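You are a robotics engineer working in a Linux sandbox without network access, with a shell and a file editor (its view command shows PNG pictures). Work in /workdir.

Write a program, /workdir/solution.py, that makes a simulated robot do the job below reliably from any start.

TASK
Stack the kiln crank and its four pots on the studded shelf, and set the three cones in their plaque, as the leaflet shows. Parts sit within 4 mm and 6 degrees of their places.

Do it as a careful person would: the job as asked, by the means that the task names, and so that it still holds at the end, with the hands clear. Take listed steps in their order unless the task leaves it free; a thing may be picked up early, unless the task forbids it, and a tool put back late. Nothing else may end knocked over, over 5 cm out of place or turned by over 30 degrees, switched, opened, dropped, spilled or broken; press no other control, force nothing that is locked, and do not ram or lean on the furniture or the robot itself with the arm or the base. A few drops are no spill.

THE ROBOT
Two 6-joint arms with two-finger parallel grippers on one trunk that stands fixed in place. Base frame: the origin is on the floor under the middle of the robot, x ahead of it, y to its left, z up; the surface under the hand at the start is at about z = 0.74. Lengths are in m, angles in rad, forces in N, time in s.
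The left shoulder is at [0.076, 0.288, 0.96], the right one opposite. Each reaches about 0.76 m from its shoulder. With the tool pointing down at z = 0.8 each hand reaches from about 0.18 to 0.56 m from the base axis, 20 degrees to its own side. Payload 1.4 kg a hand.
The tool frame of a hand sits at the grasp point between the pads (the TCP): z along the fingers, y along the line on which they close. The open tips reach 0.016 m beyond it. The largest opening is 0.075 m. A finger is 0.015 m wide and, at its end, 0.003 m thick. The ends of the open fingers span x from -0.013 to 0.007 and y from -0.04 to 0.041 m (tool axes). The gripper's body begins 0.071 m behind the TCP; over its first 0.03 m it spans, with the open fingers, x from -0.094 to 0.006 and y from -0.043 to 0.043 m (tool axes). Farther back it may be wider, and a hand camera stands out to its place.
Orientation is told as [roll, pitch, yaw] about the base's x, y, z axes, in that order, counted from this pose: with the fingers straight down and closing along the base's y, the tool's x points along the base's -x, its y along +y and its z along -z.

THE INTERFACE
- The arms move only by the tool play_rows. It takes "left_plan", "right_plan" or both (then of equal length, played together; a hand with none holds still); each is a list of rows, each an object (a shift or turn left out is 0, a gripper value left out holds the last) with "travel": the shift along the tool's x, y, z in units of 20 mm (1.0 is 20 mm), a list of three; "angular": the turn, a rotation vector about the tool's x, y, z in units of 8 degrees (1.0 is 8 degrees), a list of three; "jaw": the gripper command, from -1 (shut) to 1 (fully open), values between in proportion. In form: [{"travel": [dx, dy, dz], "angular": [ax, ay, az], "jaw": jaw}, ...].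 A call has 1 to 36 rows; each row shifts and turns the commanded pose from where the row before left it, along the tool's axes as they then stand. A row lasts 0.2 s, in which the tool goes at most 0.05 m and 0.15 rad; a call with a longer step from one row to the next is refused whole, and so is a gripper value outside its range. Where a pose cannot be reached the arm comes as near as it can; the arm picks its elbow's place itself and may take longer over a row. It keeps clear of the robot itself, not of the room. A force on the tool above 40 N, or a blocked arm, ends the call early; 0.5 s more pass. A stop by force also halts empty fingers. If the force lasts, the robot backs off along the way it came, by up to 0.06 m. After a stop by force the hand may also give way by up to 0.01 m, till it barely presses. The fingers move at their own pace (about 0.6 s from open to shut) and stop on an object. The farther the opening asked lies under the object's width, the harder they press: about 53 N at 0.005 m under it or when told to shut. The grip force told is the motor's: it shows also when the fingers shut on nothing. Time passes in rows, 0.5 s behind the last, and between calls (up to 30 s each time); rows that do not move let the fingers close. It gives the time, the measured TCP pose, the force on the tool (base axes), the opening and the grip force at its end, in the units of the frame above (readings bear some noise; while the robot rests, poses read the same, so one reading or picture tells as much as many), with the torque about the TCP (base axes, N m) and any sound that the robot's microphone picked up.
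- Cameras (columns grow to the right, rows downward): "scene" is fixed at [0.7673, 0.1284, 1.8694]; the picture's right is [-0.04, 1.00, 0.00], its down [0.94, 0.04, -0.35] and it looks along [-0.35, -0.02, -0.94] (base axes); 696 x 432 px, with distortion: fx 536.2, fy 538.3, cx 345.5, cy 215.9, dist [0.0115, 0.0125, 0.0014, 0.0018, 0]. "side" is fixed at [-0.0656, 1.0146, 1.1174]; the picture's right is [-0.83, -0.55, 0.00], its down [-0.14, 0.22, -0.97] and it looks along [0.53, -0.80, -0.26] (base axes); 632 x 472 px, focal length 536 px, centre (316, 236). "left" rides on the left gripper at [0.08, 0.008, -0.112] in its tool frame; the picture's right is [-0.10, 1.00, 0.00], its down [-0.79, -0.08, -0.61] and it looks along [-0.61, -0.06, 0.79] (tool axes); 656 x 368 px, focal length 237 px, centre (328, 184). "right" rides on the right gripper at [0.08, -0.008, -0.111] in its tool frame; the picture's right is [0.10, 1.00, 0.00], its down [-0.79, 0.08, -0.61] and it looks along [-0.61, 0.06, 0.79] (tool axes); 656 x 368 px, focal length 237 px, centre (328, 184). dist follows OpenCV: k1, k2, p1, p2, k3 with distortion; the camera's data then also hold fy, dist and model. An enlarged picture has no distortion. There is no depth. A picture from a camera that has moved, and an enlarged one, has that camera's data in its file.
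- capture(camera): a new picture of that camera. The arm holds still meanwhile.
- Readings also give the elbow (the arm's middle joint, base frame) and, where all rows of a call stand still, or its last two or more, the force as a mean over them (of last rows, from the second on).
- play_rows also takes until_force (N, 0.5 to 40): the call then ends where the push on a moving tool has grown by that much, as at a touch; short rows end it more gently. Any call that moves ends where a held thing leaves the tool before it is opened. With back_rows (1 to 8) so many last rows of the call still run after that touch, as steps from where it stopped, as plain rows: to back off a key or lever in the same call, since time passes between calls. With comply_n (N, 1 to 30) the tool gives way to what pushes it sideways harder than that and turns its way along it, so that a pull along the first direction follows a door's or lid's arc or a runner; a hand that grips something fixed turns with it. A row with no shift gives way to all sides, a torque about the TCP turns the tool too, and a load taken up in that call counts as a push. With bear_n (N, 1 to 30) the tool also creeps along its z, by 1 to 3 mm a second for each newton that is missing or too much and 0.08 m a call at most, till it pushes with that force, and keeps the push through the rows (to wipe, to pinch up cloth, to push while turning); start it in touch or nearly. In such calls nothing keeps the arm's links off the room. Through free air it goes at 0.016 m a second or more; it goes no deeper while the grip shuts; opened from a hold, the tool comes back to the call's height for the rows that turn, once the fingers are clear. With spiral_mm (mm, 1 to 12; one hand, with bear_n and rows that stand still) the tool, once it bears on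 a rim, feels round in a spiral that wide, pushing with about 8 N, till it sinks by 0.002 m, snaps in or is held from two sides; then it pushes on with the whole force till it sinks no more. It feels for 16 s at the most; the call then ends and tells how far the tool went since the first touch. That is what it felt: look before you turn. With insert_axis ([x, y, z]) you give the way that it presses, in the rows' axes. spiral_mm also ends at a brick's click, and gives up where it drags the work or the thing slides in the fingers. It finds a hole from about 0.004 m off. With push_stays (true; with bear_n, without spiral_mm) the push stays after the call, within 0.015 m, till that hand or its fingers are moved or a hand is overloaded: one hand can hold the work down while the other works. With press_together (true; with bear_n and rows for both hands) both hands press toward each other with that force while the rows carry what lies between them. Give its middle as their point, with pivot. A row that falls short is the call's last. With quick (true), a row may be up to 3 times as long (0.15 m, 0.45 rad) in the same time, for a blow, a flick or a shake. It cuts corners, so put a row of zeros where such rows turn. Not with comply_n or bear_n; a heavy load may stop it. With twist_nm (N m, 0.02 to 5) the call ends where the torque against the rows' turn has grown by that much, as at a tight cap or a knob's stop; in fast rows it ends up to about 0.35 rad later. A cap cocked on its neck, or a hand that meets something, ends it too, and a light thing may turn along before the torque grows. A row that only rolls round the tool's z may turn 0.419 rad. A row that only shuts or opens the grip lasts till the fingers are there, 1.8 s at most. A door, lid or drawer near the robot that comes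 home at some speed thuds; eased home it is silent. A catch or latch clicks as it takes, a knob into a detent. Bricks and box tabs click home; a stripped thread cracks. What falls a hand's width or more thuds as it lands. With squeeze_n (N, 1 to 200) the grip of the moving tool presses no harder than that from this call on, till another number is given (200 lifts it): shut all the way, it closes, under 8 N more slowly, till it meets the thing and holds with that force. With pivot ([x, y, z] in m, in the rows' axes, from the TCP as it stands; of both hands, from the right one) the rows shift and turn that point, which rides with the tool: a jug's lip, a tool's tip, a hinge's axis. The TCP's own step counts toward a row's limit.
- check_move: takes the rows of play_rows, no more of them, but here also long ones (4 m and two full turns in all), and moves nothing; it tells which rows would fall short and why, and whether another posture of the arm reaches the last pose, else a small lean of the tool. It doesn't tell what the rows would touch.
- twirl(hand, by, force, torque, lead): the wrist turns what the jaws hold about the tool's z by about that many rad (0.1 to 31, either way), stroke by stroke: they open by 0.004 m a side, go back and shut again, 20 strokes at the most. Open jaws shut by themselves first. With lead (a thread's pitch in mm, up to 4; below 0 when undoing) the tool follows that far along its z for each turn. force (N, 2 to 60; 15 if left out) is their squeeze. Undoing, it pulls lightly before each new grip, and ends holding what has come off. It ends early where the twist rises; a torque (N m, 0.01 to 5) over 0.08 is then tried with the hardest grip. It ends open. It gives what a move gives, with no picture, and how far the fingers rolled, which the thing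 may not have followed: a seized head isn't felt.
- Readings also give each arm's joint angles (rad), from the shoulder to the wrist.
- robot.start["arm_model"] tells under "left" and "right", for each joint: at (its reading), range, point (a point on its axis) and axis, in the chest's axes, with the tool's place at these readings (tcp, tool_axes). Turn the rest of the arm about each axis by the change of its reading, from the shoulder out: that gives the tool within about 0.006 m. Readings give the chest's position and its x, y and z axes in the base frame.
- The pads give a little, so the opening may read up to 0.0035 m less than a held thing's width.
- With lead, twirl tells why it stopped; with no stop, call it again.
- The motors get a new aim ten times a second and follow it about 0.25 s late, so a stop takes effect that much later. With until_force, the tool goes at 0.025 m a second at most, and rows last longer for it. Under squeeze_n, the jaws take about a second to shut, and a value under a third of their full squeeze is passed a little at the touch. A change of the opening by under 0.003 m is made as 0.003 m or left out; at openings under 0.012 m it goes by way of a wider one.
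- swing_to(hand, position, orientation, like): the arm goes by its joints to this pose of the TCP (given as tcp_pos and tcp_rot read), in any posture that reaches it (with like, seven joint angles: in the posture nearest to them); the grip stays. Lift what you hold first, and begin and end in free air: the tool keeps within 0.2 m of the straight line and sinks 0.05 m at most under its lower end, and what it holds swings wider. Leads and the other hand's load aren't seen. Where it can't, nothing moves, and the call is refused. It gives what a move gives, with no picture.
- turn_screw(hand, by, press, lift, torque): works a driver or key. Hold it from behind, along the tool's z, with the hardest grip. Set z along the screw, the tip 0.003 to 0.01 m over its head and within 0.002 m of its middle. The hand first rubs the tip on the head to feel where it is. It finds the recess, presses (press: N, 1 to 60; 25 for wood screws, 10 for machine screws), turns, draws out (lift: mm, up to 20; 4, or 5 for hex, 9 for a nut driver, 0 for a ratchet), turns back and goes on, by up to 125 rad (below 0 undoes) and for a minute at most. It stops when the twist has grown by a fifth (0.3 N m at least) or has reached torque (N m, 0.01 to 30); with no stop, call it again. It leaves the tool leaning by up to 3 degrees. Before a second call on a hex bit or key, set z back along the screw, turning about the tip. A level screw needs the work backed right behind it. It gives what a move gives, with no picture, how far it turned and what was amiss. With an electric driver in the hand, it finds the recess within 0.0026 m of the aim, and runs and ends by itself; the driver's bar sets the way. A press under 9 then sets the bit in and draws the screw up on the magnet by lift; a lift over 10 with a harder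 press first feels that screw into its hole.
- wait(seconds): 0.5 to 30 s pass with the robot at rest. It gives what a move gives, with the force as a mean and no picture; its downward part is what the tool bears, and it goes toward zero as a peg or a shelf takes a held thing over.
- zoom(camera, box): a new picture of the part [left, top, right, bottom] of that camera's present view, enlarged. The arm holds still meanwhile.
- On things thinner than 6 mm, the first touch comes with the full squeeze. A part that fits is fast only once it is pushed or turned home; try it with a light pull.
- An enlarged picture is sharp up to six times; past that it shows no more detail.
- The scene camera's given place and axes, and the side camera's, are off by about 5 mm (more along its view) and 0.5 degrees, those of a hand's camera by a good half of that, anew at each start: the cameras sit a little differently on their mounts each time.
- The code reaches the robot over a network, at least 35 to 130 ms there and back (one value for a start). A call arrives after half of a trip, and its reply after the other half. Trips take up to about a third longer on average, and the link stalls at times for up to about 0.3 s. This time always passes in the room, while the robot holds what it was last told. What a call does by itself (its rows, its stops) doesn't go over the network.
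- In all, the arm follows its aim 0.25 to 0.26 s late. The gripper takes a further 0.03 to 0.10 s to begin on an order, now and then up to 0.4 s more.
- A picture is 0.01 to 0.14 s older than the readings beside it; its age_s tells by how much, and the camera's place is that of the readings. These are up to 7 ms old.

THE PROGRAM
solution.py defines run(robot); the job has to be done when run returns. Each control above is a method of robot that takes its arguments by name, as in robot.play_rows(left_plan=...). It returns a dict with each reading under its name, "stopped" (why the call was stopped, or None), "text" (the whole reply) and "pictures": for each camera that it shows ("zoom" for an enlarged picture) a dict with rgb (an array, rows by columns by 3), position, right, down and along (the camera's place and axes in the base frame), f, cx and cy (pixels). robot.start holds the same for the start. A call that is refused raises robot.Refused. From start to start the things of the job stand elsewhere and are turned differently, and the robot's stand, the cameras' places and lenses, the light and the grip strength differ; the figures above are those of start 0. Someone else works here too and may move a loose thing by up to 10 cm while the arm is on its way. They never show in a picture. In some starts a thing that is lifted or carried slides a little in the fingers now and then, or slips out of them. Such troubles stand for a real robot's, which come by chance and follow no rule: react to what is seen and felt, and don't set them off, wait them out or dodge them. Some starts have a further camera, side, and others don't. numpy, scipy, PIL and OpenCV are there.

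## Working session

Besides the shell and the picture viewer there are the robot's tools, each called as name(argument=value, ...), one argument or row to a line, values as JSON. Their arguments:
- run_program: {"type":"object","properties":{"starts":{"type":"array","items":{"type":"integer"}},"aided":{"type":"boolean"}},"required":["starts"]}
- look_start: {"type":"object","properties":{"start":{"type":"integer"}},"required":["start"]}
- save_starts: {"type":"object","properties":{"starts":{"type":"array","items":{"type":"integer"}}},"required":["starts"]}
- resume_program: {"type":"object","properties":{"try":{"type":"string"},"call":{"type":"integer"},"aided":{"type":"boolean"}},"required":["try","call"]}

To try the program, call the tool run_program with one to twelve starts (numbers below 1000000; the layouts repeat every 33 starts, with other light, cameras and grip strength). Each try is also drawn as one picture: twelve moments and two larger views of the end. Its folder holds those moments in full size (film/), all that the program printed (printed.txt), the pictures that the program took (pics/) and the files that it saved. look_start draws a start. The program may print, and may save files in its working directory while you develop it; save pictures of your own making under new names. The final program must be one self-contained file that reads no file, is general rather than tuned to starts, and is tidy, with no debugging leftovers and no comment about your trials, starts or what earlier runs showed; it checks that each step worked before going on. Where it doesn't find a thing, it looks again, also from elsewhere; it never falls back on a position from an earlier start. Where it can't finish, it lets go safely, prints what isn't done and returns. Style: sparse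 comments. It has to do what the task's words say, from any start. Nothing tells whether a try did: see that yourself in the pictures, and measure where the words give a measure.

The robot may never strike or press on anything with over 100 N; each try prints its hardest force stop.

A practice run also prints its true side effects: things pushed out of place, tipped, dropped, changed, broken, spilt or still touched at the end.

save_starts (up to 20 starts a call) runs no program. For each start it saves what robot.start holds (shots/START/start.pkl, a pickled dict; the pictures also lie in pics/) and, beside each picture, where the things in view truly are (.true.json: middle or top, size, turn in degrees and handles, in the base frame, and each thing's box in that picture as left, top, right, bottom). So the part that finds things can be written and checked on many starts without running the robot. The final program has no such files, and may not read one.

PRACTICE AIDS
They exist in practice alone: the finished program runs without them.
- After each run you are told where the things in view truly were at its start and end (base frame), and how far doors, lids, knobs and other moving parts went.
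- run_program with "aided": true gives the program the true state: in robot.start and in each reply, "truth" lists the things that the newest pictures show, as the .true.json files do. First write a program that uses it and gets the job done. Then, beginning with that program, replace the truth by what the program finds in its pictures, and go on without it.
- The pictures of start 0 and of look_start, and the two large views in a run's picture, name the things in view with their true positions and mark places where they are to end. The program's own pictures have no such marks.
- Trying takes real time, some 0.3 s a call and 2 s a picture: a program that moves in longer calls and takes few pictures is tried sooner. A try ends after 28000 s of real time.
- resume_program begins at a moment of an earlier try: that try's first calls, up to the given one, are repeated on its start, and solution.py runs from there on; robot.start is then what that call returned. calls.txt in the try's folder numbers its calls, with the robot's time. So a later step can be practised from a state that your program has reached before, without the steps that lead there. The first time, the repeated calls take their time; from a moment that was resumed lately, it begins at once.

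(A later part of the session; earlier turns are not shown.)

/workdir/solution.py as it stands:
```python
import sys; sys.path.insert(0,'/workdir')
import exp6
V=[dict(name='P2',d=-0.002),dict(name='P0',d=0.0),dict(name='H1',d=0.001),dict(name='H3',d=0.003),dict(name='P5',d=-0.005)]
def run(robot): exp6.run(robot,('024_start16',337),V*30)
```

```bash
cd /workdir && cat src/plan.py; cat src/shapes.py
```

```text
from room import *

WIDTHS = {'blue': 0.0535, 'pink': 0.0555, 'green': 0.0555, 'yellow': 0.0555, 'tall': 0.0246, 'short': 0.0246,
          'setter': 0.022, 'plaque': 0.03, **dict.fromkeys(CONES, 0.0095)}
SQUEEZES = {'setter': 45, 'plaque': 50, **dict.fromkeys(POTS + PILLARS, 30), **dict.fromkeys(CONES, 20)}
TILTS = np.radians([-40, -30, -20, -10, 0, 10, 20, 28, 35, 41, 46, 50, 54, 59, 65])
REGRASP, RISE = 2.5, 0.032
FLAT, OVER = rx(math.pi / 2), rx(math.pi)
TIPS = np.array([[0.006, 0, 0.0163], [-0.007, 0, 0.0155], [-0.013, 0, 0.01]])


class Grasp:
    """The tool's pose in a part's frame, with the pad's point put on the part's point.

    A hand that leans sideways to take a part rights it between the pads, so it gives it without that lean."""

    def __init__(self, kind, point, yaw, tilt, floor, cost=0.0, pad=(-0.002, 0, 0.004), width=None, room=0.018, lean=0.0):
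        R, self.point = tool_rot(yaw, tilt), np.array(point, float)
        p = self.point - R @ pad
        p[2] = max(p[2], floor - (TIPS @ R[2]).min())
        turn = exp(lean * rz(yaw)[:, 0])
        self.poses = [(self.point + turn @ (p - self.point) + 0.018 * abs(lean) * UP, turn @ R), (p, R)]
        self.width, self.squeeze = width or WIDTHS[kind], SQUEEZES[kind]
        self.openings = [min(self.width + room, OPEN), self.width + 0.009]
        self.cost = cost + 0.6 * min((tilt - 0.2) ** 2, 1) + 15 * abs(lean)

    def as_held(self, load):
        """This grasp as the part truly lies in the hand."""
        grasp = copy.copy(self)
        grasp.poses = [(-load[0] @ load[1], load[1].T)] * 2
        return grasp


def grasps_for(kind):
    out = []
    for t in TILTS:
        if kind in POTS:
            z = {'blue': 0.038, 'yellow': 0.0235}.get(kind, 0.017)
            out += [Grasp(kind, (0, 0, z), 0, t, 0.005, cost, room=room) for room, cost in ((0.02, 0), (0.011, 0.8))]
        elif kind in PILLARS:
            body = SHAPES[kind].height - PEG
            out += [Grasp(kind, (0, 0, body - 0.014), 0, t, 0.005, cost, room=room) for room, cost in ((0.02, 0), (0.011, 0.8))]
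            out.append(Grasp(kind, (0, 0, body + 0.009), 0, t, body + 0.002, 2.5, (-0.001, 0, 0.009), 0.0108))
        elif kind == 'setter':
            out += [Grasp(kind, (0, 0.044, 0.006), yaw, t, 0.002, cost, (-0.002, 0, 0.011))
                    for yaw, cost in ((-math.pi / 2, 0), (math.pi / 2, 0.2))]
            out.append(Grasp(kind, (0, RING, 0.006), -math.pi / 2, t, 0.002, 4, (-0.002, 0, 0.011), 0.0306))
        elif kind == 'plaque':
            out += [Grasp(kind, (x, 0, 0.009), yaw, t, 0.0035, 2500 * x * x, (-0.002, 0, 0.009), room=0.013, lean=lean)
                    for yaw in (0, math.pi) for x in (-0.028, -0.014, 0, 0.014, 0.028) for lean in (0, -0.22, 0.22)]
        else:
            out += [Grasp(kind, (0, -0.0015, z), yaw, t, 0.016, cost, room=0.012)
                    for yaw in (0, math.pi) for z, cost in ((0.032, 0), (0.042, 0.4))]
    return out


def fallen_grasps_for(kind):
    """Grasps from all sides for a round part, near the fingers' ends."""
    height = SHAPES[kind].height - PEG * (kind in PILLARS)
    levels = {'tall': (0.03, 0.056), 'short': (0.018, 0.029), 'blue': (0.02, 0.038), 'yellow': (0.0235,)}.get(kind, (height / 2,))
    tilts = np.radians([30, 38, 45, 52, 59, 66, 78, 90, 102, 114, 122, 130, 138, 146, 160, 175])
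    return [Grasp(kind, (0, 0, z), 0, side * t, -1, cost, (-0.001, 0, 0.0095), room=room) for z in levels for t in tilts
            for side in (1, -1) for room, cost in ((0.02, 0), (0.011, 0.8))]


GRASPS = {kind: grasps_for(kind) for kind in WIDTHS}
FALLEN_GRASPS = {kind: fallen_grasps_for(kind) for kind in POTS + PILLARS}


def grounded(body):
    """Whether a part rests on the bare table."""
    return body.at(body.shape.corners)[:, 2].min() < TABLE + 0.006


def levelled(body):
    """The nearest way for a part to rest on a level: upright, lying or upside down."""
    if body.lean < FALLEN:
        return rz(body.yaw)
    return rz(math.atan2(body.R[0, 2], -body.R[1, 2])) @ FLAT if body.lean < math.pi - FALLEN else OVER


def spins_of(body):
    """Turns about a part's own axis that leave it looking the same."""
    return np.arange(0, 2 * math.pi - 0.01, PERIODS.get(body.kind, math.pi / 12))


class Stance:
    """One arm's pose at a part that stands somewhere, for one grasp."""

    def __init__(self, arm, body, grasp, spin, p, R, cost):
        self.arm, self.body, self.grasp, self.spin, self.p, self.R, self.cost = arm, body, grasp, spin, p, R, cost

    def tool_at(self, body):
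        return body.at(self.p), body.R @ self.R


def strain(q):
    """How awkward postures are."""
    tight = np.maximum(0.3 - np.minimum(q - LOW, HIGH - q), 0) / 0.2
    straight = np.maximum(0.9 - q[..., 2] + BEND, 0) / 0.4
    return (tight ** 2).sum(-1) + straight ** 2 + straight ** 6 + 0.5 * q[..., 4] ** 2 + 0.12 * q[..., 5] ** 2


def stances(room, arm, body, grasps, rise, skip, giving=False, spare=1.0):
    """For each grasp the best stance at a part, from which the hand can also rise that far."""
    if not grasps:
        return {}
    spins, heights = spins_of(body), np.linspace(0, rise, 2 + int(rise / 0.025))
    which, spin = (a.ravel() for a in np.meshgrid(np.arange(len(grasps)), spins))
    places, axes = (np.array([g.poses[giving][k] for g in grasps])[which] for k in (0, 1))
    places, axes = (rz(spin) @ places[..., None])[..., 0], rz(spin) @ axes
    p, R = body.at(places), body.R @ axes
    q = arm.rough_joints(p + heights[:, None, None] * UP, R)
    left = np.flatnonzero(within(q, 0.02 + 0.03 * spare).all(0) & (np.abs(R[:, 2, 1]) < 0.55))
    cost, crowding, widths = strain(q).max(0), np.zeros(len(p)), np.array([g.openings[giving] for g in grasps])[which]
    for level in q:
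        if len(left) == 0:
            return {}
        balls = arm.balls(level[left], widths[left])[1]
        gaps = np.vstack([room.gaps(balls, skip), own_gap(arm.hand, balls)])
        crowding[left] = np.maximum(crowding[left], ((np.maximum(0.012 - gaps, 0) / 0.006) ** 2).sum(0))
        left = left[(gaps.min(0) > 0.0012 * spare) & ((balls[..., 2] - balls[..., 3]).min(1) > TABLE)]
        left = left[np.argsort((cost + crowding)[left])]
        left = left[np.tril(which[left] == which[left, None]).sum(1) <= 5]
    return {grasps[which[k]]: Stance(arm, body, grasps[which[k]], spin[k], places[k], axes[k], cost[k] + crowding[k])
            for k in left[::-1]}


class Move:
    """One carry of a part by one arm."""

    def __init__(self, take, give):
        self.body, self.take, self.give, self.goal = take.body, take, give, give.body
        self.cost, self.origin, self.setbacks = take.cost + give.cost + take.grasp.cost, take.body.copy(), 0


def cheapest(options):
    return min(filter(None, options), key=lambda o: o.cost, default=None)


def best_move(takes, gives):
    return cheapest(Move(takes[g], gives[g]) for g in takes if g in gives)


def rise_for(body):
    """How far a part is lifted before it is carried off."""
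    return 0.03 if body.kind in ('setter', 'plaque') else 0.04


def free_spots(room, body, toward, R):
    """Clear places on the table for a part that is turned like this, the handiest first, each in several turns."""
    corners = body.shape.corners @ R.T
    middle = body.shape.height / 2 * R[:, 2] * [1, 1, 0] + corners[:, 2].min() * UP
    radius = np.hypot(*(corners - middle)[:, :2].T).max()
    period = PERIODS.get(body.kind, 0.1) if R[2, 2] > 0.9 else 2 * math.pi
    turns = sorted(wrap(np.arange(0, period - 0.01, math.pi / 4)), key=abs)
    spots = lifted(spots_in(room.area, 0.0125), TABLE)
    spots = spots[room.on_table(spots, radius + 0.018)]
    rim = np.vstack([np.zeros(2), polygon(radius, 10), polygon(radius / 2, 5)])
    spare = np.zeros(len(spots))
    for extra in (0.012, 0.024, 0.036):
        balls = np.dstack([spots[:, None] + lifted(rim, 0.008), np.full((len(spots), len(rim)), extra)])
        spare += room.gaps(balls, [body]).min(0) > 0
    chosen = []
    for k in np.argsort(toward(spots) - 0.03 * spare):
        if spare[k] and len(chosen) < 14 and all(np.linalg.norm(spots[k] - c) > 0.035 for c in chosen):
            chosen.append(spots[k])
    return [body.copy(p - rz(turn) @ middle, rz(turn) @ R) for p in chosen for turn in turns]


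def awkward(*arms, reach=0.35):
    """A measure of how far spots lie from the arms' easiest reach."""
    return lambda spots: np.max([np.abs(cdist(spots[:, :2], [arm_root(a.hand)[:2]])[:, 0] - reach) for a in arms], 0)


def plan_aside(room, arms, body):
    """The next carry that brings a part to stand on the table; a fallen one may first be laid down another way."""
    fallen = body.lean > FALLEN
    grasps, ends = (FALLEN_GRASPS if fallen else GRASPS).get(body.kind), {arm: {} for arm in arms}
    takes = {arm: stances(room, arm, body, grasps, rise_for(body), [body]) for arm in arms}
    if not any(takes.values()):
        return None
    for arm in arms:
        for spot in free_spots(room, body, awkward(arm, reach=0.4), np.eye(3)):
            for grasp, give in stances(room, arm, spot, grasps if fallen else list(takes[arm]), 0.04, [body], True).items():
                ends[arm][grasp] = cheapest([ends[arm].get(grasp), give])
    best = cheapest(best_move(takes[arm], ends[arm]) for arm in arms)
    total = best.cost if best else np.inf
    for arm in (a for a in arms if fallen and takes[a]):
        for spot in free_spots(room, body, awkward(arm), FLAT):
            if total < 2 * REGRASP + 2:
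                return best
            put = best_move(takes[arm], stances(room, arm, spot, list(takes[arm]), 0.04, [body], True))
            again = put and cheapest(best_move(stances(room, a, spot, list(ends[a]), 0.04, [body]), ends[a]) for a in arms)
            if again and put.cost + again.cost + 2 * REGRASP < total:
                best, total = put, put.cost + again.cost + 2 * REGRASP
    return best


def plan_move(room, arms, bodies, goal, shunned, placed):
    """The next carry that brings one of these like parts to a goal: straight there, or to a spot on the table."""
    kind = bodies[0].kind
    there = [b for b in bodies if np.linalg.norm(b.p - goal.p) < 0.03]
    gives = {a: stances(room, a, goal, GRASPS[kind], RISE, there, True) for a in arms}
    takes = {(b, a): stances(room, a, b, GRASPS[kind], rise_for(b), [b]) for b in there or bodies for a in arms}
    for (b, a), take in takes.items():
        for grasp, stance in take.items():
            stance.cost += sum(0.7 * (b is s.body) + 0.5 * (a is s.arm) + 1.5 * (grasp is s.grasp) for s in shunned)
    best = cheapest(best_move(take, gives[a]) for (_, a), take in takes.items())
    ends = {a: min(s.cost + s.grasp.cost for s in give.values()) for a, give in gives.items() if give}
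    starts = {key: min(s.cost + s.grasp.cost for s in take.values()) for key, take in takes.items() if take}
    if not ends or not starts:
        return best
    last = min(ends, key=ends.get)
    body, first = min(starts, key=lambda key: starts[key] + 0.3 * (key[1] is not last))
    toll = REGRASP * (1 + placed.count(body))
    least, total = starts[body, first] + ends[last] + toll, best.cost if best else np.inf
    for spot in free_spots(room, body, awkward(first, last), rz(body.yaw)) if least < total else ():
        again = best_move(stances(room, last, spot, list(gives[last]), 0.04, [body]), gives[last])
        if again and starts[body, first] + again.cost + toll < total:
            take = takes[body, first]
            put = best_move(take, stances(room, first, spot, list(take), 0.04, [body], True))
            if put and put.cost + again.cost + toll < total:
                best, total = put, put.cost + again.cost + toll
        if total < least + 1.0:
            break
    return best
from kin import *

TABLE = 0.74
PAINT = 0.0013  # the table's coat hides this much of what stands on it
STEP = 0.0006
RING = 0.072
PLATE, SHELF_TOP, PEG = 0.012, 0.016, 0.0201
THIRDS = [math.pi / 2 + k * 2 * math.pi / 3 for k in range(3)]
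STUDS = [RING * np.array([math.cos(a), math.sin(a), 0.0]) for a in THIRDS]
FINGER = [(0.0163, -0.0055, 0.0027), (-0.012, -0.029, 0.0075), (-0.058, -0.094, 0.029), (-0.068, -0.094, 0.029)]
FINGER_EDGES = [(0.0052, 0.0027, 0.0163), (0.0056, 0.0075, -0.0117), (0.0055, 0.0236, -0.05), (0.0039, 0.0004, 0.0164),
                (-0.0072, -0.0002, 0.0135), (-0.0434, 0.0015, -0.0288)]


def polygon(r, n, turn=0.0, at=(0.0, 0.0)):
    a = turn + np.arange(n) * 2 * math.pi / n
    return np.c_[np.cos(a), np.sin(a)] * r + np.asarray(at)[:2]


def oblong(hx, hy, at=(0.0, 0.0), turn=0.0):
    corners = np.array([[hx, hy], [-hx, hy], [-hx, -hy], [hx, -hy]])
    return corners @ rz(turn)[:2, :2].T + np.asarray(at)[:2]


def lifted(xy, z):
    return np.c_[xy, np.full(len(xy), z)]


def arc_rows(at, z, r, first=0.0, last=2 * math.pi, ink=0.0):
    a = np.arange(first, last, STEP / r)
    c, s = np.cos(a), np.sin(a)
    return np.c_[at[0] + r * c, at[1] + r * s, 0 * a + z, -s, c, 0 * a, 0 * a + ink]


class Solid:
    """The convex hull of some points, as planes."""

    def __init__(self, corners):
        self.corners = np.asarray(corners, float)
        planes = ConvexHull(self.corners).equations
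        self.planes = planes[np.unique(planes.round(5), axis=0, return_index=True)[1]]
        self.middle = (self.corners.min(0) + self.corners.max(0)) / 2
        self.radius = np.linalg.norm(self.corners - self.middle, axis=1).max()

    def depth(self, pts):
        """Distance outside (a lower bound near corners), negative inside."""
        return (self.planes[:, :3] @ pts.T + self.planes[:, 3:]).max(0)

    def hides(self, eye, pts, grow):
        """Which sight lines from eye to pts pass through the solid."""
        ray = pts - eye
        length = np.linalg.norm(ray, axis=1)
        along = np.clip(ray @ (self.middle - eye) / length ** 2, 0, 1)
        near = np.linalg.norm(eye + along[:, None] * ray - self.middle, axis=1) < self.radius + 0.005
        if near.any():
            start = self.planes[:, :3] @ eye + self.planes[:, 3] - grow
            rate = ray[near] @ self.planes[:, :3].T
            t = -start / np.where(np.abs(rate) < 1e-12, 1e-12, rate)
            enter = np.maximum(np.where(rate < 0, t, -1e9).max(1), 0)
            leave = np.minimum(np.where(rate >= 0, t, 1e9).min(1), 1)
            near[near] = enter < leave
        return near


class Shape:
    """Edges, turned walls and convex solids of a part, in its own frame (origin under its middle)."""

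    def __init__(self):
        self.rows, self.ridges, self.rims, self.walls, self.balls, self.solids = [], [], [], [], [], []

    def line(self, a, b, ink=0.0, trim=0.0):
        a, b = np.asarray(a, float), np.asarray(b, float)
        length, d = np.linalg.norm(b - a), unit(b - a)
        s = np.arange(trim + STEP / 2, length - trim, STEP)[:, None]
        self.rows.append(np.c_[a + s * d, np.tile(d, (len(s), 1)), np.full(len(s), ink)])

    def ridge(self, a, b, planes, shows):
        """An edge that shows only where the faces beside it are turned to the eye in a certain way."""
        self.line(a, b, trim=0.0005)
        self.ridges.append((self.rows.pop(), planes[np.abs(planes @ np.r_[(a + b) / 2, 1]) < 1e-6], shows))

    def outline(self, xy, z, ink=0.0, trim=0.001):
        pts = lifted(xy, z)
        for a, b in zip(pts, np.roll(pts, -1, 0)):
            self.line(a, b, ink, trim)

    def arc(self, *args, **options):
        self.rows.append(arc_rows(*args, **options))

    def prism(self, xy, z0, z1, top=None):
        self.solids.append(Solid(np.vstack([lifted(xy, z0), lifted(xy if top is None else top, z1)])))

    def turned(self, at, z0, z1, r0, r1):
        self.walls.append((at[0], at[1], z0, z1, r0, r1))
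        self.prism(polygon(r0, 14, 0, at), z0, z1, polygon(r1, 14, 0, at))

    def slab(self, hx, hy, height, corner, at=(0.0, 0.0), dip=0.0):
        inner = oblong(hx - corner, hy - corner, at)
        for z in (0.0, height):
            self.outline(oblong(hx, hy, at), z, trim=corner)
        for k, c in enumerate(inner):
            self.arc(c, height, corner, k * math.pi / 2, (k + 1) * math.pi / 2)
            self.walls.append((*c, 0.002, height - 0.002, corner, corner))
        self.prism(np.vstack([polygon(corner, 8, 0, c) for c in inner]), 0, height - dip)

    def peg(self, at, z0, z1, z2, r, tip):
        self.turned(at, z0, z1, r, r)
        self.turned(at, z1, z2, r, tip)
        self.arc(at, z0, r)
        self.arc(at, z2, tip)

    def done(self):
        self.edges = np.vstack(self.rows)
        self.corners = np.vstack([s.corners for s in self.solids])
        self.height = self.corners[:, 2].max()
        self.radius = np.hypot(*self.corners[:, :2].T).max()
        self.cover = ball_cover(self)
        return self

    def contours(self, eye):
        """Edge samples (point, tangent, ink width), with the outlines of round walls as seen from eye."""
        rows = [self.edges]
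        rows += [ridge for ridge, planes, shows in self.ridges if shows(planes @ np.r_[eye, 1] / np.linalg.norm(eye))]
        for inner, outer, z, crest in self.rims:
            for k, r in enumerate(np.linspace(inner, outer, 3)):
                ring = arc_rows((0, 0), z + crest * (k == 1), r)
                tip = (ring[:, :2] @ eye[:2] / r - r) * 2 * crest / (outer - inner)
                bevels = [eye[2] - z + sign * tip > 0.08 * np.linalg.norm(eye) for sign in (-1, 1)]
                rows.append(ring[bevels[0] != bevels[1] if k == 1 else bevels[k // 2]])
        for x, y, z0, z1, r0, r1 in self.walls:
            z = np.arange(z0 + STEP / 2, z1, STEP)
            slope = (r1 - r0) / (z1 - z0)
            r = r0 + slope * (z - z0)
            c = (r0 + slope * (eye[2] - z0)) / max(math.hypot(eye[0] - x, eye[1] - y), 1e-6)
            for sign in (1, -1) if abs(c) < 1 else ():
                a = math.atan2(eye[1] - y, eye[0] - x) + sign * math.acos(c)
                d = unit(np.array([slope * math.cos(a), slope * math.sin(a), 1.0]))
                rows.append(np.c_[x + r * math.cos(a), y + r * math.sin(a), z, np.tile(d, (len(z), 1)), 0 * z])
        for z, r, squash, z0, z1 in self.balls:
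            scale = np.array([r, r, r * squash])
            e = (eye - z * UP) / scale
            u = unit(np.cross(e, [0.3, 0.2, 0.1]))
            v = unit(np.cross(e, u))
            a = np.arange(0, 2 * math.pi, STEP / r)[:, None]
            pts = (e / (e @ e) + math.sqrt(1 - 1 / (e @ e)) * (np.cos(a) * u + np.sin(a) * v)) * scale + z * UP
            tan = (np.cos(a) * v - np.sin(a) * u) * scale / r
            rows.append(np.c_[pts, tan, 0 * a][(pts[:, 2] > z0) & (pts[:, 2] < z1)])
        return np.vstack(rows)


def make_shelf(hx=0.0999, hy=0.113, shift=-0.0228, top=0.016, circle=0.0314, ring=RING, place=-0.1025, px=0.0496, py=0.0183,
               r=0.0055, tip=0.003, z1=0.0037, z2=0.008):
    s = Shape()
    s.slab(hx, hy, top, 0.008, (0, shift))
    s.arc((0, 0), top, circle, ink=0.001)
    s.outline(oblong(px, py, (0, place)), top, ink=0.001, trim=0.002)
    for at in STUDS:
        s.peg(at * ring / RING, top, top + z1, top + z2, r, tip)
    return s.done()


def make_pillar(body, r=0.0124, peg=0.0055, tip=0.003, z1=0.016, z2=PEG):
    s = Shape()
    s.turned((0, 0), 0, body, r, r)
    s.arc((0, 0), 0, r)
    s.arc((0, 0), body, r)
    s.peg((0, 0), body, body + z1, body + z2, peg, tip)
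    return s.done()


def make_pot(height, r, inner, foot, heel, crest):
    s = Shape()
    s.turned((0, 0), 0, heel, foot, r)
    s.turned((0, 0), heel, height, r, r)
    s.arc((0, 0), 0, foot)
    s.rims.append((inner, r, height, crest))
    return s.done()


def make_bowl(height=0.0418, r=0.0279, middle=0.0234, squash=1.044, mouth=0.0204, foot=0.0163):
    s = Shape()
    s.balls.append((middle, r, squash, 0.002, height - 0.001))
    s.arc((0, 0), 0, foot)
    s.arc((0, 0), height, mouth)
    levels = np.linspace(0, height - 0.001, 6)
    radii = r * np.sqrt(np.clip(1 - ((levels - middle) / (r * squash)) ** 2, 0.1, 1))
    s.solids.append(Solid(np.vstack([lifted(polygon(a, 12), z) for z, a in zip(levels, radii)])))
    return s.done()


def make_setter(top=PLATE, hub=0.0309, half=0.0111, eye=0.0154, hole=0.0067, ring=RING):
    s = Shape()
    s.prism(polygon(hub, 20), 0, top)
    gap, neck = math.asin(half / hub) + 0.04, math.asin(half / eye) + 0.08
    for a, at in zip(THIRDS, STUDS):
        at = at * ring / RING
        s.prism(oblong(ring / 2, half, at / 2, a), 0, top)
        s.prism(polygon(eye, 14, 0, at), 0, top)
        s.arc(at, top, hole)
        for z in (0, top):
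            s.arc((0, 0), z, hub, a + gap, a + 2 * math.pi / 3 - gap)
            s.arc(at, z, eye, a - math.pi + neck, a + math.pi - neck)
            for y in (half, -half):
                s.line(rz(a) @ [hub, y, z], rz(a) @ [ring - 0.0115, y, z])
    return s.done()


def make_holder(hx, hy, top, pitch, socket, label=None, shift=0.002, rim=0.0024, dip=0.0012, corner=0.004):
    s = Shape()
    s.slab(hx, hy, top, corner, dip=dip)
    for x in (-pitch, 0, pitch):
        low, high = (lifted(polygon(r, 3, -math.pi / 2, (x, shift)), z) for r, z in ((socket, top - dip), (socket + rim, top)))
        bevels = Solid(np.vstack([low, high])).planes
        bevels = bevels[np.abs(bevels[:, 2]) < 0.99]
        for k in range(3):
            s.ridge(low[k - 1], low[k], bevels, lambda facing: facing[0] < -0.15)
            s.ridge(high[k - 1], high[k], bevels, lambda facing: facing[0] >= -0.15)
        if label:
            corners = np.insert(oblong(*label[:2], (x, label[2])), 1, -hy - 0.0003, axis=1)
            for k in range(4):
                s.line(corners[k - 1], corners[k], trim=0.0005)
    return s.done()


def make_cone(height=0.06, foot=0.00866, tip=0.00375):
    s = Shape()
    low, high = polygon(foot, 3, -math.pi / 2), polygon(tip, 3, -math.pi / 2)
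    s.prism(low, 0, height, high)
    s.outline(low, 0)
    s.outline(high, height, trim=0.0005)
    for a, b in zip(lifted(low, 0), lifted(high, height)):
        s.ridge(a, b, s.solids[0].planes, lambda facing: facing.min() < 0 < facing.max() or facing.min() > 0.3)
    return s.done()


def finger_corners(width, side, rows):
    return np.array([(x, side * (width / 2 + t), z) for x, t, z in rows])


def make_finger_edges(width):
    s = Shape()
    for side in (-1, 1):
        c = finger_corners(width, side, FINGER_EDGES)
        for a, b in ((0, 1), (1, 2), (3, 4), (4, 5)):
            s.line(c[a], c[b], trim=0.002)
        s.line(c[0], c[3], trim=0.0006)
    s.edges = np.vstack(s.rows)
    return s


def make_gripper(width):
    s = Shape()
    for side in (-1, 1):
        levels = [finger_corners(width, side, [(x, t, z) for x in (far, 0.0056) for t in (0, thick)])
                  for z, far, thick in FINGER]
        s.solids += [Solid(np.vstack(levels[:2])), Solid(np.vstack(levels[1:]))]
    s.prism(oblong(0.05, 0.046, (-0.044, 0)), -0.09, -0.062)
    return s


def ball_cover(shape):
    """Small balls over a part, in its own frame."""
    pts = np.vstack([s.corners * [1, 1, k] + s.middle * UP * (1 - k) for s in shape.solids for k in (1, 0.33)])
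    pts = np.vstack([pts, shape.edges[::20, :3]])
    pts = pts[np.unique(np.round(pts / [0.01, 0.01, 0.004]), axis=0, return_index=True)[1]]
    return np.c_[pts, np.full(len(pts), 0.001)]


class Body:
    """A shape at a pose in the room."""

    def __init__(self, kind, shape, p, R=None):
        self.kind, self.shape = kind, shape
        self.p, self.R = np.array(p, float), np.eye(3) if R is None else np.array(R, float)
        self.doubt = np.zeros(6)

    @property
    def yaw(self):
        return math.atan2(self.R[1, 0], self.R[0, 0])

    @property
    def lean(self):
        return math.acos(min(self.R[2, 2], 1.0))

    def at(self, local):
        return np.asarray(local) @ self.R.T + self.p

    def local(self, pts):
        return (np.asarray(pts) - self.p) @ self.R

    def copy(self, p=None, R=None):
        return Body(self.kind, self.shape, self.p if p is None else p, self.R if R is None else R)


SHAPES = {
    'shelf': make_shelf(), 'setter': make_setter(), 'tall': make_pillar(0.07), 'short': make_pillar(0.04),
    'blue': make_pot(0.0561, 0.027, 0.0228, 0.0255, 0.0033, 0.0015), 'pink': make_pot(0.0301, 0.0281, 0.024, 0.0255, 0.0024, 0.0015),
    'yellow': make_bowl(),
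    'plaque': make_holder(0.045, 0.0151, 0.0159, 0.028, 0.01005, (0.0108, 0.0033, 0.0085)), 'rack': make_holder(0.055, 0.02, 0.0158, 0.036, 0.0106),
    'red': make_cone(),
}
SHAPES.update(green=SHAPES['pink'], teal=SHAPES['red'], purple=SHAPES['red'])
```

```bash
cd /workdir && cat mk.sh exp6.py ex6.sh ex6.py dev.py; cat sm.sh
```

```text
#!/bin/bash
# mk.sh [RUN CALL]: dev stub
if [ -n "$1" ]; then R=",resume=('$1',$2)"; fi
printf "import sys; sys.path.insert(0,'/workdir')\nimport dev\ndef run(robot): dev.main(robot$R)\n" > /workdir/solution.py
# repeated set-downs of a setter, watched through the live truth
import sys; sys.path.insert(0,'/workdir')
import dev; from dev import *
from truth import NAMES
def state(robot):
    return [(NAMES[t['name']],np.array(t['centre'])*1000,t['yaw'],t['tilt']) for t in robot.truth]
def change(A,B):
    ta=sh=pot=0
    for (k,c,y,t),(k2,c2,y2,t2) in zip(A,B):
        if c[2]<780: continue
        dy=abs((y2-y+180)%360-180)
        if k=='tall': ta+=dy
        if k=='short': sh+=dy
        if k in('pink','green'): pot+=np.linalg.norm(c2-c)
    return int(ta),int(sh),round(pot)
def tilts(S): return ''.join('%d'%min(t,9) for k,c,y,t in S if k=='short' and c[2]>800)
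def trials(job,arm,robot,plan,seed,act):
    rng=np.random.default_rng(seed); body=arm.held; goal=[g for g,p in job.steps() if p is None][0]
    R=rz(body.yaw-wrap(body.yaw-goal.yaw,2*math.pi/3)); z0=goal.p[2]*1000+6
    robot.capture(camera='scene')
    top=lambda S:max((s for s in S if s[0]=='setter'),key=lambda s:s[1][2])
    home=None
    for n,v in enumerate(plan):
        off=np.r_[rng.normal(0,v.get('off',0.0004),2),0]
        over=lambda h:arm.tool_for(goal.p+off+h*UP,R)
        S0=state(robot); arm.bearing=True
        arm.shift(*over(0.009),gain=0.45); arm.settle(*over(0.009),0.001,0.0015,arm.load[0],tries=2); S1=state(robot)
        note=act(v,arm,robot,over,rng)
        S2=state(robot); p0=arm.tool()[0]; e=body.p-goal.p; F=arm.force
        v.get('open',lambda arm,robot:arm.grip(0.031))(arm,robot); arm.bearing=False
        S3=state(robot); jump=arm.tool()[0]-p0
        c=change(S2,S3); bad=c[0]>4 or c[2]>2; more=''
        if bad:
            for k in range(4):
                Sa=state(robot)
                if v.get('catch',True) and k==0: arm.grip(0,20)
                else: robot.wait(seconds=0.5)
                more+=' %s'%(change(Sa,state(robot)),)
        say('EXP',n,v['name'],'RATTLE' if bad else '','e',mm(e),'z %d t%d'%(top(S2)[1][2]-z0,top(S2)[3]),'pil',tilts(S2),'snap',(top(S3)[1]-top(S2)[1]).round().astype(int),'jump',mm(jump),'Fz',F[2],'lift',change(S0,S1),'down',change(S1,S2),'open',c,more,note or '')
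        S=state(robot)
        if abs(top(S)[1][2]-z0)>3 or sum(k=='short' and c[2]>800 for k,c,y,t in S)%3: say('EXPLODED'); break
        if arm.width>0.025:
            arm.settle(*arm.tool_for(goal.p,R),0.001,0.0015,tries=2); arm.grip(0,10)
        arm.grip(0,45); c=change(S,state(robot))
        if c[0]>4 or c[2]>2: say('EXP grip RATTLE',c)
        body.p,body.R=goal.p.copy(),R.copy(); at=arm.load; arm.hold(body); arm.load=(arm.load[0]*[1,0,1]+at[0]*[0,1,0],at[1]); arm.carry()
    raise End()
def basic(v,arm,robot,over,rng):
    d=v['d']
    arm.shift(*over(max(d,0)),pace=0.15,gain=0)
    if v.get('unload',d<=0): arm.bearing=False; arm.shift(*over(d),pace=0.15,gain=0)
def run(robot,resume,plan,seed=0,act=basic,level=0.878):
    box={}; dev.LIMIT[0]=10**5
    if not hasattr(Arm,'shift0'): Arm.shift0=Arm.shift; Job.place0=Job.place
    def shift(arm,p,R,pace=0.4,**k):
        if pace==0.15 and not box.get('on') and arm.held is not None and arm.held.kind=='setter' and 0<arm.held.p[2]-level<0.04:
            box['on']=1; trials(box['job'],arm,dev.ROBOT,plan,seed,act)
        return Arm.shift0(arm,p,R,pace,**k)
    Arm.shift=shift
    def place(job,*a): box['job']=job; return Job.place0(job,*a)
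    Job.place=place
    dev.main(robot,resume=resume)
#!/bin/bash
grep EXP runs/$1*/out.txt | sed 's/  */ /g; s/\[ /[/g; s/^\[[0-9]*\] EXP //; s/(0, 0, 0)/0/g' | cut -c1-170
import sys,re,subprocess,collections,numpy as np
rows=[]
for run in sys.argv[1:]:
  for l in subprocess.run(['./ex6.sh',run],capture_output=True,text=True).stdout.split('\n'):
    m=re.match(r'(\d+) (\w+) (RATTLE )?e \[(.*?)\] z (-?\d+) t(\d+) pil (\d+) snap \[(.*?)\] jump \[(.*?)\] Fz (\S+) lift (.*) down (.*?) open (.*)',l)
    if m: rows.append(dict(n=int(m[1]),v=m[2],bad=bool(m[3]),e=np.array(m[4].split(),float),z=int(m[5]),t=int(m[6]),pil=m[7],snap=np.array(m[8].split(),float),jump=np.array(m[9].split(),float),down=m[12],open=m[13]))
def tab(name,f):
    c=collections.defaultdict(lambda:[0,0])
    for r in rows: k=f(r); c[k][0]+=r['bad']; c[k][1]+=1
    print(name,'; '.join('%s: %d/%d'%(k,*c[k]) for k in sorted(c)))
tab('variant',lambda r:r['v'])
tab('contact, max tilt',lambda r:(r['v'][0],min(max(map(int,r['pil'])),3)))
tab('z',lambda r:(r['v'][0],r['z']))
tab('lateral e',lambda r:(r['v'][0],round(np.hypot(*r['e'][:2])*2)/2))
tab('tilt',lambda r:(r['v'][0],r['t']))
print('down events',[(r['n'],r['v'],r['down'],r['e'][:2].tolist()) for r in rows if r['down']!='0' and sum(eval(r['down']))>5])
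# dev harness: logs calls (for replay) and traces the job's steps
import sys,pickle,time,traceback,os,glob; sys.path.insert(0,'/workdir/src'); sys.path.insert(0,'/workdir')
import job as J, sight as S, arm as A, find as F_, vision as V
from job import *
from truth import bodies_of
np.set_printoptions(precision=1,suppress=True,linewidth=200)
LIMIT=[1400,24]; TROUBLES=[0]; ARMS=[]; KEEP=None; OUT=None; ROBOT=None; VIZ=None; T0=time.time()
def say(*a): print('[%d]'%ROBOT.n,*a,file=OUT,flush=True)
class Tap:
    def __init__(s,robot):
        s.r=robot; s.start=robot.start; s.Refused=robot.Refused; s.n=0; s.f=open('log.pkl','wb'); s.dump('start',{},robot.start); s.truth=robot.start.get('truth'); s.last=robot.start
    def dump(s,n,kw,r):
        r=dict(r); r['pictures']={c:{**p,'rgb':cv2.imencode('.png',np.ascontiguousarray(p['rgb']),[cv2.IMWRITE_PNG_COMPRESSION,1])[1]} for c,p in r.get('pictures',{}).items()}
        pickle.dump((n,kw,r),s.f); s.f.flush()
    def __getattr__(s,n):
        def call(**kw):
            s.n+=1
            if s.n>LIMIT[0] or TROUBLES[0]>LIMIT[1]: say('ABORT'); raise End()
            r=getattr(s.r,n)(**kw); s.dump(n,kw,r); s.note(n,r); return r
        return call
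    def note(s,n,r):
        s.truth=r.get('truth') or s.truth
        if 'time' in r:
            s.last=r
            odd=[k+':'+str(r[k]) for k in r if k not in s.start and k not in('truth',) and 'allow a turn' not in k and 'mean force' not in k and 'so far' not in k]
            if odd or r['stopped']: say('REPLY',r['stopped'],odd)
def read_log(path,want=None):
    with open(path,'rb') as f:
        for i in range(10**6):
            try: n,kw,r=pickle.load(f)
            except EOFError: return
            for p in r['pictures'].values() if want is None or i in want or i==0 else (): p['rgb']=cv2.imdecode(p['rgb'],cv2.IMREAD_UNCHANGED)
            yield n,kw,r
class End(BaseException): pass
class Replay(Tap):
    Refused=RuntimeError
    def __init__(s,path,stop=10**9,first=0): s.it=read_log(path,range(max(first-60,0),10**6)); s.start=next(s.it)[2]; s.n=0; s.truth=s.start.get('truth'); s.stop=stop
    def __getattr__(s,n):
        def call(**kw):
            kind=lambda n,kw:n if n!='play_rows' else 'grip' if 'squeeze_n' in kw else 'move'
            x=s.__dict__.pop('ahead',None) or next(s.it,None); want=kind(n,kw)
            if n=='wait' and x and x[0]!='wait': s.ahead=x; return s.lastmove
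            if x and kind(*x[:2])!='move' and want=='move' and s.__dict__.get('spare',0)<8: s.ahead=x; s.spare=s.__dict__.get('spare',0)+1; return s.lastmove
            s.spare=0; s.n+=1
            while x and kind(*x[:2])=='move' and want!='move':
                for a in ARMS: a.read(x[2]); a.carry()
                s.lastmove=x[2]; x=next(s.it,None); s.n+=1
            if x and x[0]=='play_rows': s.lastmove=x[2]
            if x is None or x[0]!=n or s.n>s.stop: say('END of replay',n,x and x[0]); raise End()
            s.note(n,x[2]); return x[2]
        return call
def wrap_method(cls,name,after=None,before=None):
    f=getattr(cls,name)
    def g(self,*a,**k):
        if before: before(self,*a,**k)
        t=time.time(); r=f(self,*a,**k)
        if after: after(self,r,time.time()-t,*a,**k)
        return r
    setattr(cls,name,g)
mm=lambda v:np.asarray(v)*1000
def on_look(s,fit,t,arm,focus=None,target=None):
    if fit is None: return say('  look FAILED',arm.hand)
    m=''
    for b in (target,arm.held):
        if b is not None: m+=' %s %s %.2f/%d'%(b.kind,mm(fit.twist(b)),*fit.support([b]))
    say('  look',arm.hand[0],mm(fit.twist(fit.eye)),'%.2f/%d'%fit.support(),m,'SUSPECT '+str([(b.kind,'%.2f/%d'%fit.support([b])) for b in s.suspects]) if s.suspects else '','%.0fs'%t)
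    if KEEP is not None: KEEP[ROBOT.n]=([(v,Eye(v.eye.p,v.eye.R)) for v in fit.views],[b.copy() for b in fit.blockers],arm.tool(),arm.held and fit.bodies.index(arm.held),arm.width)
    if VIZ and VIZ[0]<=ROBOT.n<=VIZ[1]:
        from viz import draw,tile
        tile([draw(v,fit.traces,1.5) for v in fit.views],'/workdir/tmp/v%d.png'%ROBOT.n,2)
def versus(room):
    T=bodies_of([t for t in ROBOT.truth or []]); P=[]
    for t in T:
        c=[b for b in room.all(t.kind) if np.linalg.norm((b.p-t.p)[:2])<0.03]
        if c: P.append((t,min(c,key=lambda b:np.linalg.norm((b.p-t.p)[:2]))))
    if len(P)<3: return ''
    a=np.array([t.p[:2] for t,b in P]); b=np.array([b.p[:2] for t,b in P]); a0=a-a.mean(0); b0=b-b.mean(0)
    th=math.atan2((b0[:,0]*a0[:,1]-b0[:,1]*a0[:,0]).sum(),(a0*b0).sum()); r=b0@rz(th)[:2,:2].T-a0
    return 'vs truth %d/%d shift %s turn %.1f rms %.1f max %.1f'%(len(P),len(T),mm(b.mean(0)-a.mean(0)),math.degrees(th),1000*np.sqrt((r**2).sum(1).mean()),1000*np.linalg.norm(r,axis=1).max())
def on_pick(s,m):
    g=m.take.grasp; R=g.poses[1][1]
    say('PICK',m.body.kind,m.take.arm.hand,mm(m.body.p),'->',mm(m.goal.p),'tilt %d pt %s cost %.1f+%.1f'%(round(math.degrees(math.acos(-R[2,2]))),mm(g.point),m.take.cost,m.give.cost))
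def install():
    wrap_method(Sight,'look',on_look)
    wrap_method(Sight,'survey',lambda s,r,t:say('survey %.0fs'%t,mm(s.room.corner),s.missing(),versus(s.room)))
    wrap_method(Sight,'lose',lambda s,r,t,b:say('LOST',b.kind,mm(b.p)))
    wrap_method(Sight,'admit',lambda s,r,t,b:hasattr(s,'surveyed') and say('FOUND',b.kind,mm(b.p),'lean %d'%math.degrees(b.lean)))
    wrap_method(Sight,'find_mount',lambda s,r,t,a:(setattr(s,'surveyed',1),say('mount',r,mm(a.x[PART['mount']]))))
    wrap_method(Job,'begin',lambda s,r,t:say('begun %.0fs'%t,s.sight.missing(),versus(s.room)))
    wrap_method(Job,'pick',None,on_pick); wrap_method(Job,'review',None,snap)
    wrap_method(Job,'place',lambda s,r,t,g,seat:say('PLACED',s.move.body.kind,mm(s.move.body.p-s.move.goal.p),'vs shelf',mm(s.room.one('shelf').local(s.move.body.p)),'yaw %.1f'%math.degrees(wrap(s.move.body.yaw-s.room.one('shelf').yaw,PERIODS.get(s.move.body.kind,1e-9))),'t=%.0f'%(time.time()-T0)))
    def leap(s,b,*a,f=Fit.leap):
        p,R=b.p.copy(),b.R.copy(); s0=s.support([b])[0]; r=f(s,b,*a)
        if r: say('  LEAP',b.kind,mm(b.p-p),np.degrees(log(b.R@R.T)),'%.2f->%.2f/%d'%(s0,*s.support([b])))
        return r
    Fit.leap=leap
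    wrap_method(Arm,'settle',lambda s,r,t,*a,**k:say('  settle',mm(r),'in',ROBOT.n-s.n0),lambda s,*a,**k:setattr(s,'n0',ROBOT.n))
    wrap_method(Arm,'grip',lambda s,r,t,w,*a:w==0 and say('  grip',round(s.width*1000,1),s.squeeze))
    wrap_method(Arm,'release',lambda s,r,t,w:say('  jump',mm(s.tool()[0]-s.p0)),lambda s,w:(setattr(s,'p0',s.tool()[0]),say('  release at',mm(s.held.p),'force',s.force)))
    wrap_method(Job,'inspect',lambda s,r,t,b:say('INSPECTED',b.kind,'AMISS' if b in s.amiss else '',mm(s.room.one('shelf').local(b.p)),'in',ROBOT.n-s.n0),lambda s,b:setattr(s,'n0',ROBOT.n))
    wrap_method(Arm,'shift',lambda s,r,t,p,R,**k:say('    shift miss',mm(p-s.tool()[0]),mm(log(R@s.tool()[1].T)),'droop',mm(s.droop),'F',s.force))
    f=Trouble.__init__
    Trouble.__init__=lambda s,*a:(say('TROUBLE',*a),TROUBLES.__setitem__(0,TROUBLES[0]+1),f(s,*a))[2]
class P(pickle.Pickler):
    def persistent_id(s,o):
        if isinstance(o,Tap): return 'robot'
        if isinstance(o,Shape):
            for k,v in SHAPES.items():
                if v is o: return k
class U(pickle.Unpickler):
    def persistent_load(s,k): return ROBOT if k=='robot' else SHAPES[k]
SNAPDIR='.'
def snap(job):
    ARMS[:]=job.arms
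    os.makedirs(SNAPDIR+'/snap',exist_ok=True)
    with open(SNAPDIR+'/snap/%04d.pkl'%ROBOT.n,'wb') as f: P(f).dump(job)
def run_dir(run): return sorted(glob.glob('/workdir/runs/%s*'%run),key=len)[0]
def load_snap(run,n):
    """the last snapshot at or before call n"""
    fs=[f for f in sorted(glob.glob(run_dir(run)+'/snap/*.pkl')) if int(f[-8:-4])<=n]
    if not fs: return None,0
    job=U(open(fs[-1],'rb')).load()
    job.__dict__.setdefault('studs',None); job.__dict__.setdefault('amiss',set()); job.__dict__.setdefault('shaken',set()); [a.__dict__.setdefault('bearing',False) for a in job.arms]; job.sight.__dict__.setdefault('arms',job.arms); job.__dict__.setdefault('unfound',{}); job.sight.__dict__.setdefault('lenses',{'scene':lens_of(job.sight.scene),**{a.hand:a.lens for a in job.arms}}); job.shunned=[s for s in job.shunned if isinstance(s,Stance) and hasattr(s,'body')]; job.sight.lost=[b for b in job.sight.lost if isinstance(b,Body)]
    return job,int(fs[-1][-8:-4])
def resumed(job):
    def run(robot):
        def make(r): J.Job=Job; job.begin=lambda:job.__dict__.pop('begin'); return job
        J.Job=make
        J.run(robot)
    return run
def main(robot,body=None,resume=None):
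    global OUT,ROBOT,T0
    OUT=open('out.txt','w'); ROBOT=Tap(robot); TROUBLES[0]=0; T0=time.time()
    if not getattr(J,'installed',0): install(); J.installed=1
    if resume:
        job,n=load_snap(*resume); assert n==resume[1],n; body=resumed(job); open('base.txt','w').write('%s %d'%resume)
    try: (body or J.run)(ROBOT)
    except End: print('dev abort')
    except Exception: say(traceback.format_exc()); print(traceback.format_exc()[-300:])
    say('took %.0fs'%(time.time()-T0))
def replay(run,first=0,last=10**9,viz=False,save=False):
    global OUT,VIZ,ROBOT,SNAPDIR
    OUT=sys.stdout; VIZ=(first,last) if viz else None; d=run_dir(run); SNAPDIR=d if save else '/tmp'
    ROBOT=Replay(d+'/log.pkl',last,first)
    if not getattr(J,'installed',0): install(); J.installed=1
    job,n=load_snap(run,first) if first or os.path.exists(d+'/base.txt') else (None,0)
    while ROBOT.n<n: ROBOT.n+=1; next(ROBOT.it)
    try: (resumed(job) if job else J.run)(ROBOT)
    except (End,Trouble): pass
    return job
if __name__=='__main__':
    a=sys.argv[1:]; flags=[x for x in a if x[0]=='-']; a=[x for x in a if x[0]!='-']
    import dev; dev.replay(a[0],*map(int,a[1:]),viz='-v' in flags,save='-s' in flags)
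#!/bin/bash
# sm.sh RUN [from to]: summary of a run's log
awk -v a=${2:-0} -v b=${3:-99999} '{n=substr($1,2,length($1)-2)+0; if(n>=a&&n<=b) print}' /workdir/runs/$1/out.txt | grep -E "${4:-PICK|DROP|PLACED|INSPECTED|TROUBLE|LOST|FOUND|LEAP|REPLY|FAILED|SUSPECT|took|begun|survey|Error}" | sed 's/droop \[[^]]*\]//; s/  */ /g; s/\[ /[/g' | cut -c1-170
```

```bash
cd /workdir && cat build.py && python build.py && wc solution.py && python -c "import solution" && head -30 solution.py
```

```text
# concatenates src/*.py into one file
import re,sys,ast
MODS='kin shapes vision find arm room plan sight job'.split()
HEAD='''"""Stacks the kiln crank and its pots on the shelf, and sets the cones in their plaque.

Edge models of the parts are fitted to the pictures. The fits keep a map of the table up to date and teach each arm
where its hand truly is; the next step always follows from what the map shows to be unfinished."""
import copy
import heapq
import math
from contextlib import suppress
from itertools import permutations, product

import cv2
import numpy as np
from scipy.spatial import ConvexHull
from scipy.spatial.distance import cdist
from scipy.spatial.transform import Rotation
'''
TITLES={'kin':'Kinematics','shapes':'Shapes of the parts','vision':'Fitting shapes to pictures','find':'Finding parts','arm':'The arms','room':'Obstacles and routes','plan':'Grasps and carries','sight':'Keeping the map','job':'The job'}
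out=HEAD
for m in MODS:
    s=open(f'src/{m}.py').read()
    for l in re.findall(r'^(?:import|from) .*$',s,re.M):
        assert l.split()[1] in MODS or l in HEAD,(m,l)
    s=re.sub(r'^(import|from) .*\n','',s,flags=re.M).strip('\n')
    out+=f'\n\n# {TITLES[m]}\n\n'+('\n' if s.startswith(('def ','class ')) else '')+s+'\n'
tree=ast.parse(out); names=[]
for n in tree.body:
    if isinstance(n,(ast.FunctionDef,ast.ClassDef)): names.append(n.name)
    if isinstance(n,ast.Assign): names+=[x.id for t in n.targets for x in ast.walk(t) if isinstance(x,ast.Name)]
print('dups',{n for n in names if names.count(n)>1})
defs=names+[f.name for n in tree.body if isinstance(n,ast.ClassDef) for f in n.body if isinstance(f,ast.FunctionDef) and f.name[0]!='_']
print('unused',[n for n in defs if len(re.findall(r'\b%s\b'%n,out))<2])
print('long lines',sum(len(l)>130 for l in out.split('\n')),'lines',out.count('\n'))
open(sys.argv[1] if len(sys.argv)>1 else 'solution.py','w').write(out)
dups set()
unused ['run']
long lines 6 lines 2338
  2338  14318 110814 solution.py
"""Stacks the kiln crank and its pots on the shelf, and sets the cones in their plaque.

Edge models of the parts are fitted to the pictures. The fits keep a map of the table up to date and teach each arm
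where its hand truly is; the next step always follows from what the map shows to be unfinished."""
import copy
import heapq
import math
from contextlib import suppress
from itertools import permutations, product

import cv2
import numpy as np
from scipy.spatial import ConvexHull
from scipy.spatial.distance import cdist
from scipy.spatial.transform import Rotation


# Kinematics

R0 = np.diag([-1.0, 1.0, -1.0])
UP = np.array([0.0, 0.0, 1.0])
SIDE = {'left': 1.0, 'right': -1.0}
UPPER, FORE, BEND, WRIST, SHOULDER = 0.264, 0.25224, 0.24017, 0.074, 0.02
TO_WRIST = np.array([-0.044, 0.0, -0.1663])
LOW = np.array([-2.5, -1.535, BEND + 0.2, -1.535, -1.535, -2.059])  # a straighter elbow is sluggish
HIGH = np.array([2.5, 2.059, 3.054, 1.535, 1.535, 2.059])


def about(axis, angle):
    R = np.zeros(np.shape(angle) + (3, 3))
```

run_program(
  starts=[23,24],
  aided=false,
)

```text
start 23: the program ran to its end; ended at 1101 s after 764 calls; force stops 0; side effects: none; picture: runs/026_start23/film.png
truly, at the start (base frame, m): studded kiln shelf middle [0.528, 0.164, 0.752], turned -89.0 degrees; blue sake cup middle [0.543, -0.297, 0.768], turned 97.0 degrees; tall crank pillar middle [0.532, -0.006, 0.785], turned -164.0 degrees; tall crank pillar middle [0.584, 0.014, 0.785], turned -159.0 degrees; tall crank pillar middle [0.583, -0.142, 0.785], turned -2.0 degrees; three-armed setter middle [0.391, 0.376, 0.746], turned -92.0 degrees; pink ramekin middle [0.444, -0.162, 0.755], turned -115.0 degrees; short crank pillar middle [0.382, -0.264, 0.77], turned -2.0 degrees; short crank pillar middle [0.313, 0.142, 0.77], turned 32.0 degrees; short crank pillar middle [0.548, -0.077, 0.77], turned -133.0 degrees; three-armed setter middle [0.593, 0.374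, 0.746], turned -92.0 degrees; green ramekin middle [0.439, -0.331, 0.755], turned -145.0 degrees; short crank pillar middle [0.472, -0.244, 0.77], turned 135.0 degrees; short crank pillar middle [0.325, -0.241, 0.77], turned -10.0 degrees; short crank pillar middle [0.545, -0.209, 0.77], turned 145.0 degrees; three-armed setter middle [0.402, 0.584, 0.746], turned -170.0 degrees
truly, at the end (base frame, m): studded kiln shelf middle [0.528, 0.164, 0.752], turned -89.0 degrees; blue sake cup middle [0.549, 0.165, 0.784], turned 99.0 degrees; tall crank pillar middle [0.622, 0.167, 0.801], turned -148.0 degrees; tall crank pillar middle [0.515, 0.101, 0.801], turned -158.0 degrees; tall crank pillar middle [0.513, 0.225, 0.801], turned 30.0 degrees; three-armed setter middle [0.541, 0.148, 0.832], turned 151.0 degrees; pink ramekin middle [0.552, 0.163, 0.853], turned -83.0 degrees; short crank pillar middle [0.623, 0.166, 0.92], turned 44.0 degrees; short crank pillar middle [0.515, 0.101, 0.868], turned 48.0 degrees; short crank pillar middle [0.513, 0.225, 0.868], turned -102.0 degrees; three-armed setter middle [0.569, 0.163, 0.936], turned -88.0 degrees; green ramekin middle [0.55, 0.164, 0.905], turned -114.0 degrees; short crank pillar middle [0.516, 0.1, 0.92], turned 167.0 degrees; short crank pillar middle [0.622, 0.166, 0.868], turned 37.0 degrees; short crank pillar middle [0.513, 0.225, 0.92], turned -138.0 degrees; three-armed setter middle [0.542, 0.148, 0.884], turned 152.0 degrees
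Setback: the purple does not go home
Done.

start 24: the program ran to its end; ended at 1105 s after 699 calls; force stops 0; side effects: none; picture: runs/026_start24/film.png
truly, at the start (base frame, m): studded kiln shelf middle [0.46, 0.135, 0.752], turned -88.0 degrees; blue sake cup middle [0.546, -0.184, 0.768], turned 7.0 degrees; tall crank pillar middle [0.469, -0.226, 0.785], turned -121.0 degrees; tall crank pillar middle [0.258, -0.124, 0.785], turned -43.0 degrees; tall crank pillar middle [0.496, -0.331, 0.785], turned -171.0 degrees; three-armed setter middle [0.365, 0.359, 0.746], turned -94.0 degrees; pink ramekin middle [0.431, -0.055, 0.755], turned 128.0 degrees; short crank pillar middle [0.444, -0.142, 0.77], turned -28.0 degrees; short crank pillar middle [0.563, -0.067, 0.77], turned 24.0 degrees; short crank pillar middle [0.573, -0.273, 0.77], turned -86.0 degrees; three-armed setter middle [0.523, 0.362, 0.746], turned -90.0 degrees; green ramekin middle [0.401, -0.308, 0.755], turned -103.0 degrees; short crank pillar middle [0.275, 0.241, 0.77], turned -34.0 degrees; short crank pillar middle [0.29, 0.056, 0.77], turned 178.0 degrees; short crank pillar middle [0.323, -0.269, 0.77], turned -88.0 degrees; three-armed setter middle [0.395, 0.561, 0.746], turned 38.0 degrees
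truly, at the end (base frame, m): studded kiln shelf middle [0.46, 0.135, 0.752], turned -88.0 degrees; blue sake cup middle [0.482, 0.136, 0.784], turned 24.0 degrees; tall crank pillar middle [0.444, 0.196, 0.801], turned -75.0 degrees; tall crank pillar middle [0.553, 0.138, 0.801], turned 19.0 degrees; tall crank pillar middle [0.447, 0.072, 0.801], turned -123.0 degrees; three-armed setter middle [0.474, 0.118, 0.884], turned 152.0 degrees; pink ramekin middle [0.481, 0.136, 0.853], turned 161.0 degrees; short crank pillar middle [0.447, 0.072, 0.868], turned -11.0 degrees; short crank pillar middle [0.555, 0.137, 0.92], turned 41.0 degrees; short crank pillar middle [0.448, 0.072, 0.92], turned -40.0 degrees; three-armed setter middle [0.501, 0.136, 0.936], turned -88.0 degrees; green ramekin middle [0.483, 0.135, 0.905], turned -40.0 degrees; short crank pillar middle [0.445, 0.196, 0.868], turned -32.0 degrees; short crank pillar middle [0.554, 0.137, 0.868], turned -135.0 degrees; short crank pillar middle [0.445, 0.196, 0.92], turned -39.0 degrees; three-armed setter middle [0.499, 0.135, 0.832], turned -88.0 degrees
Setback: the setter has slid in the fingers
Done.
```

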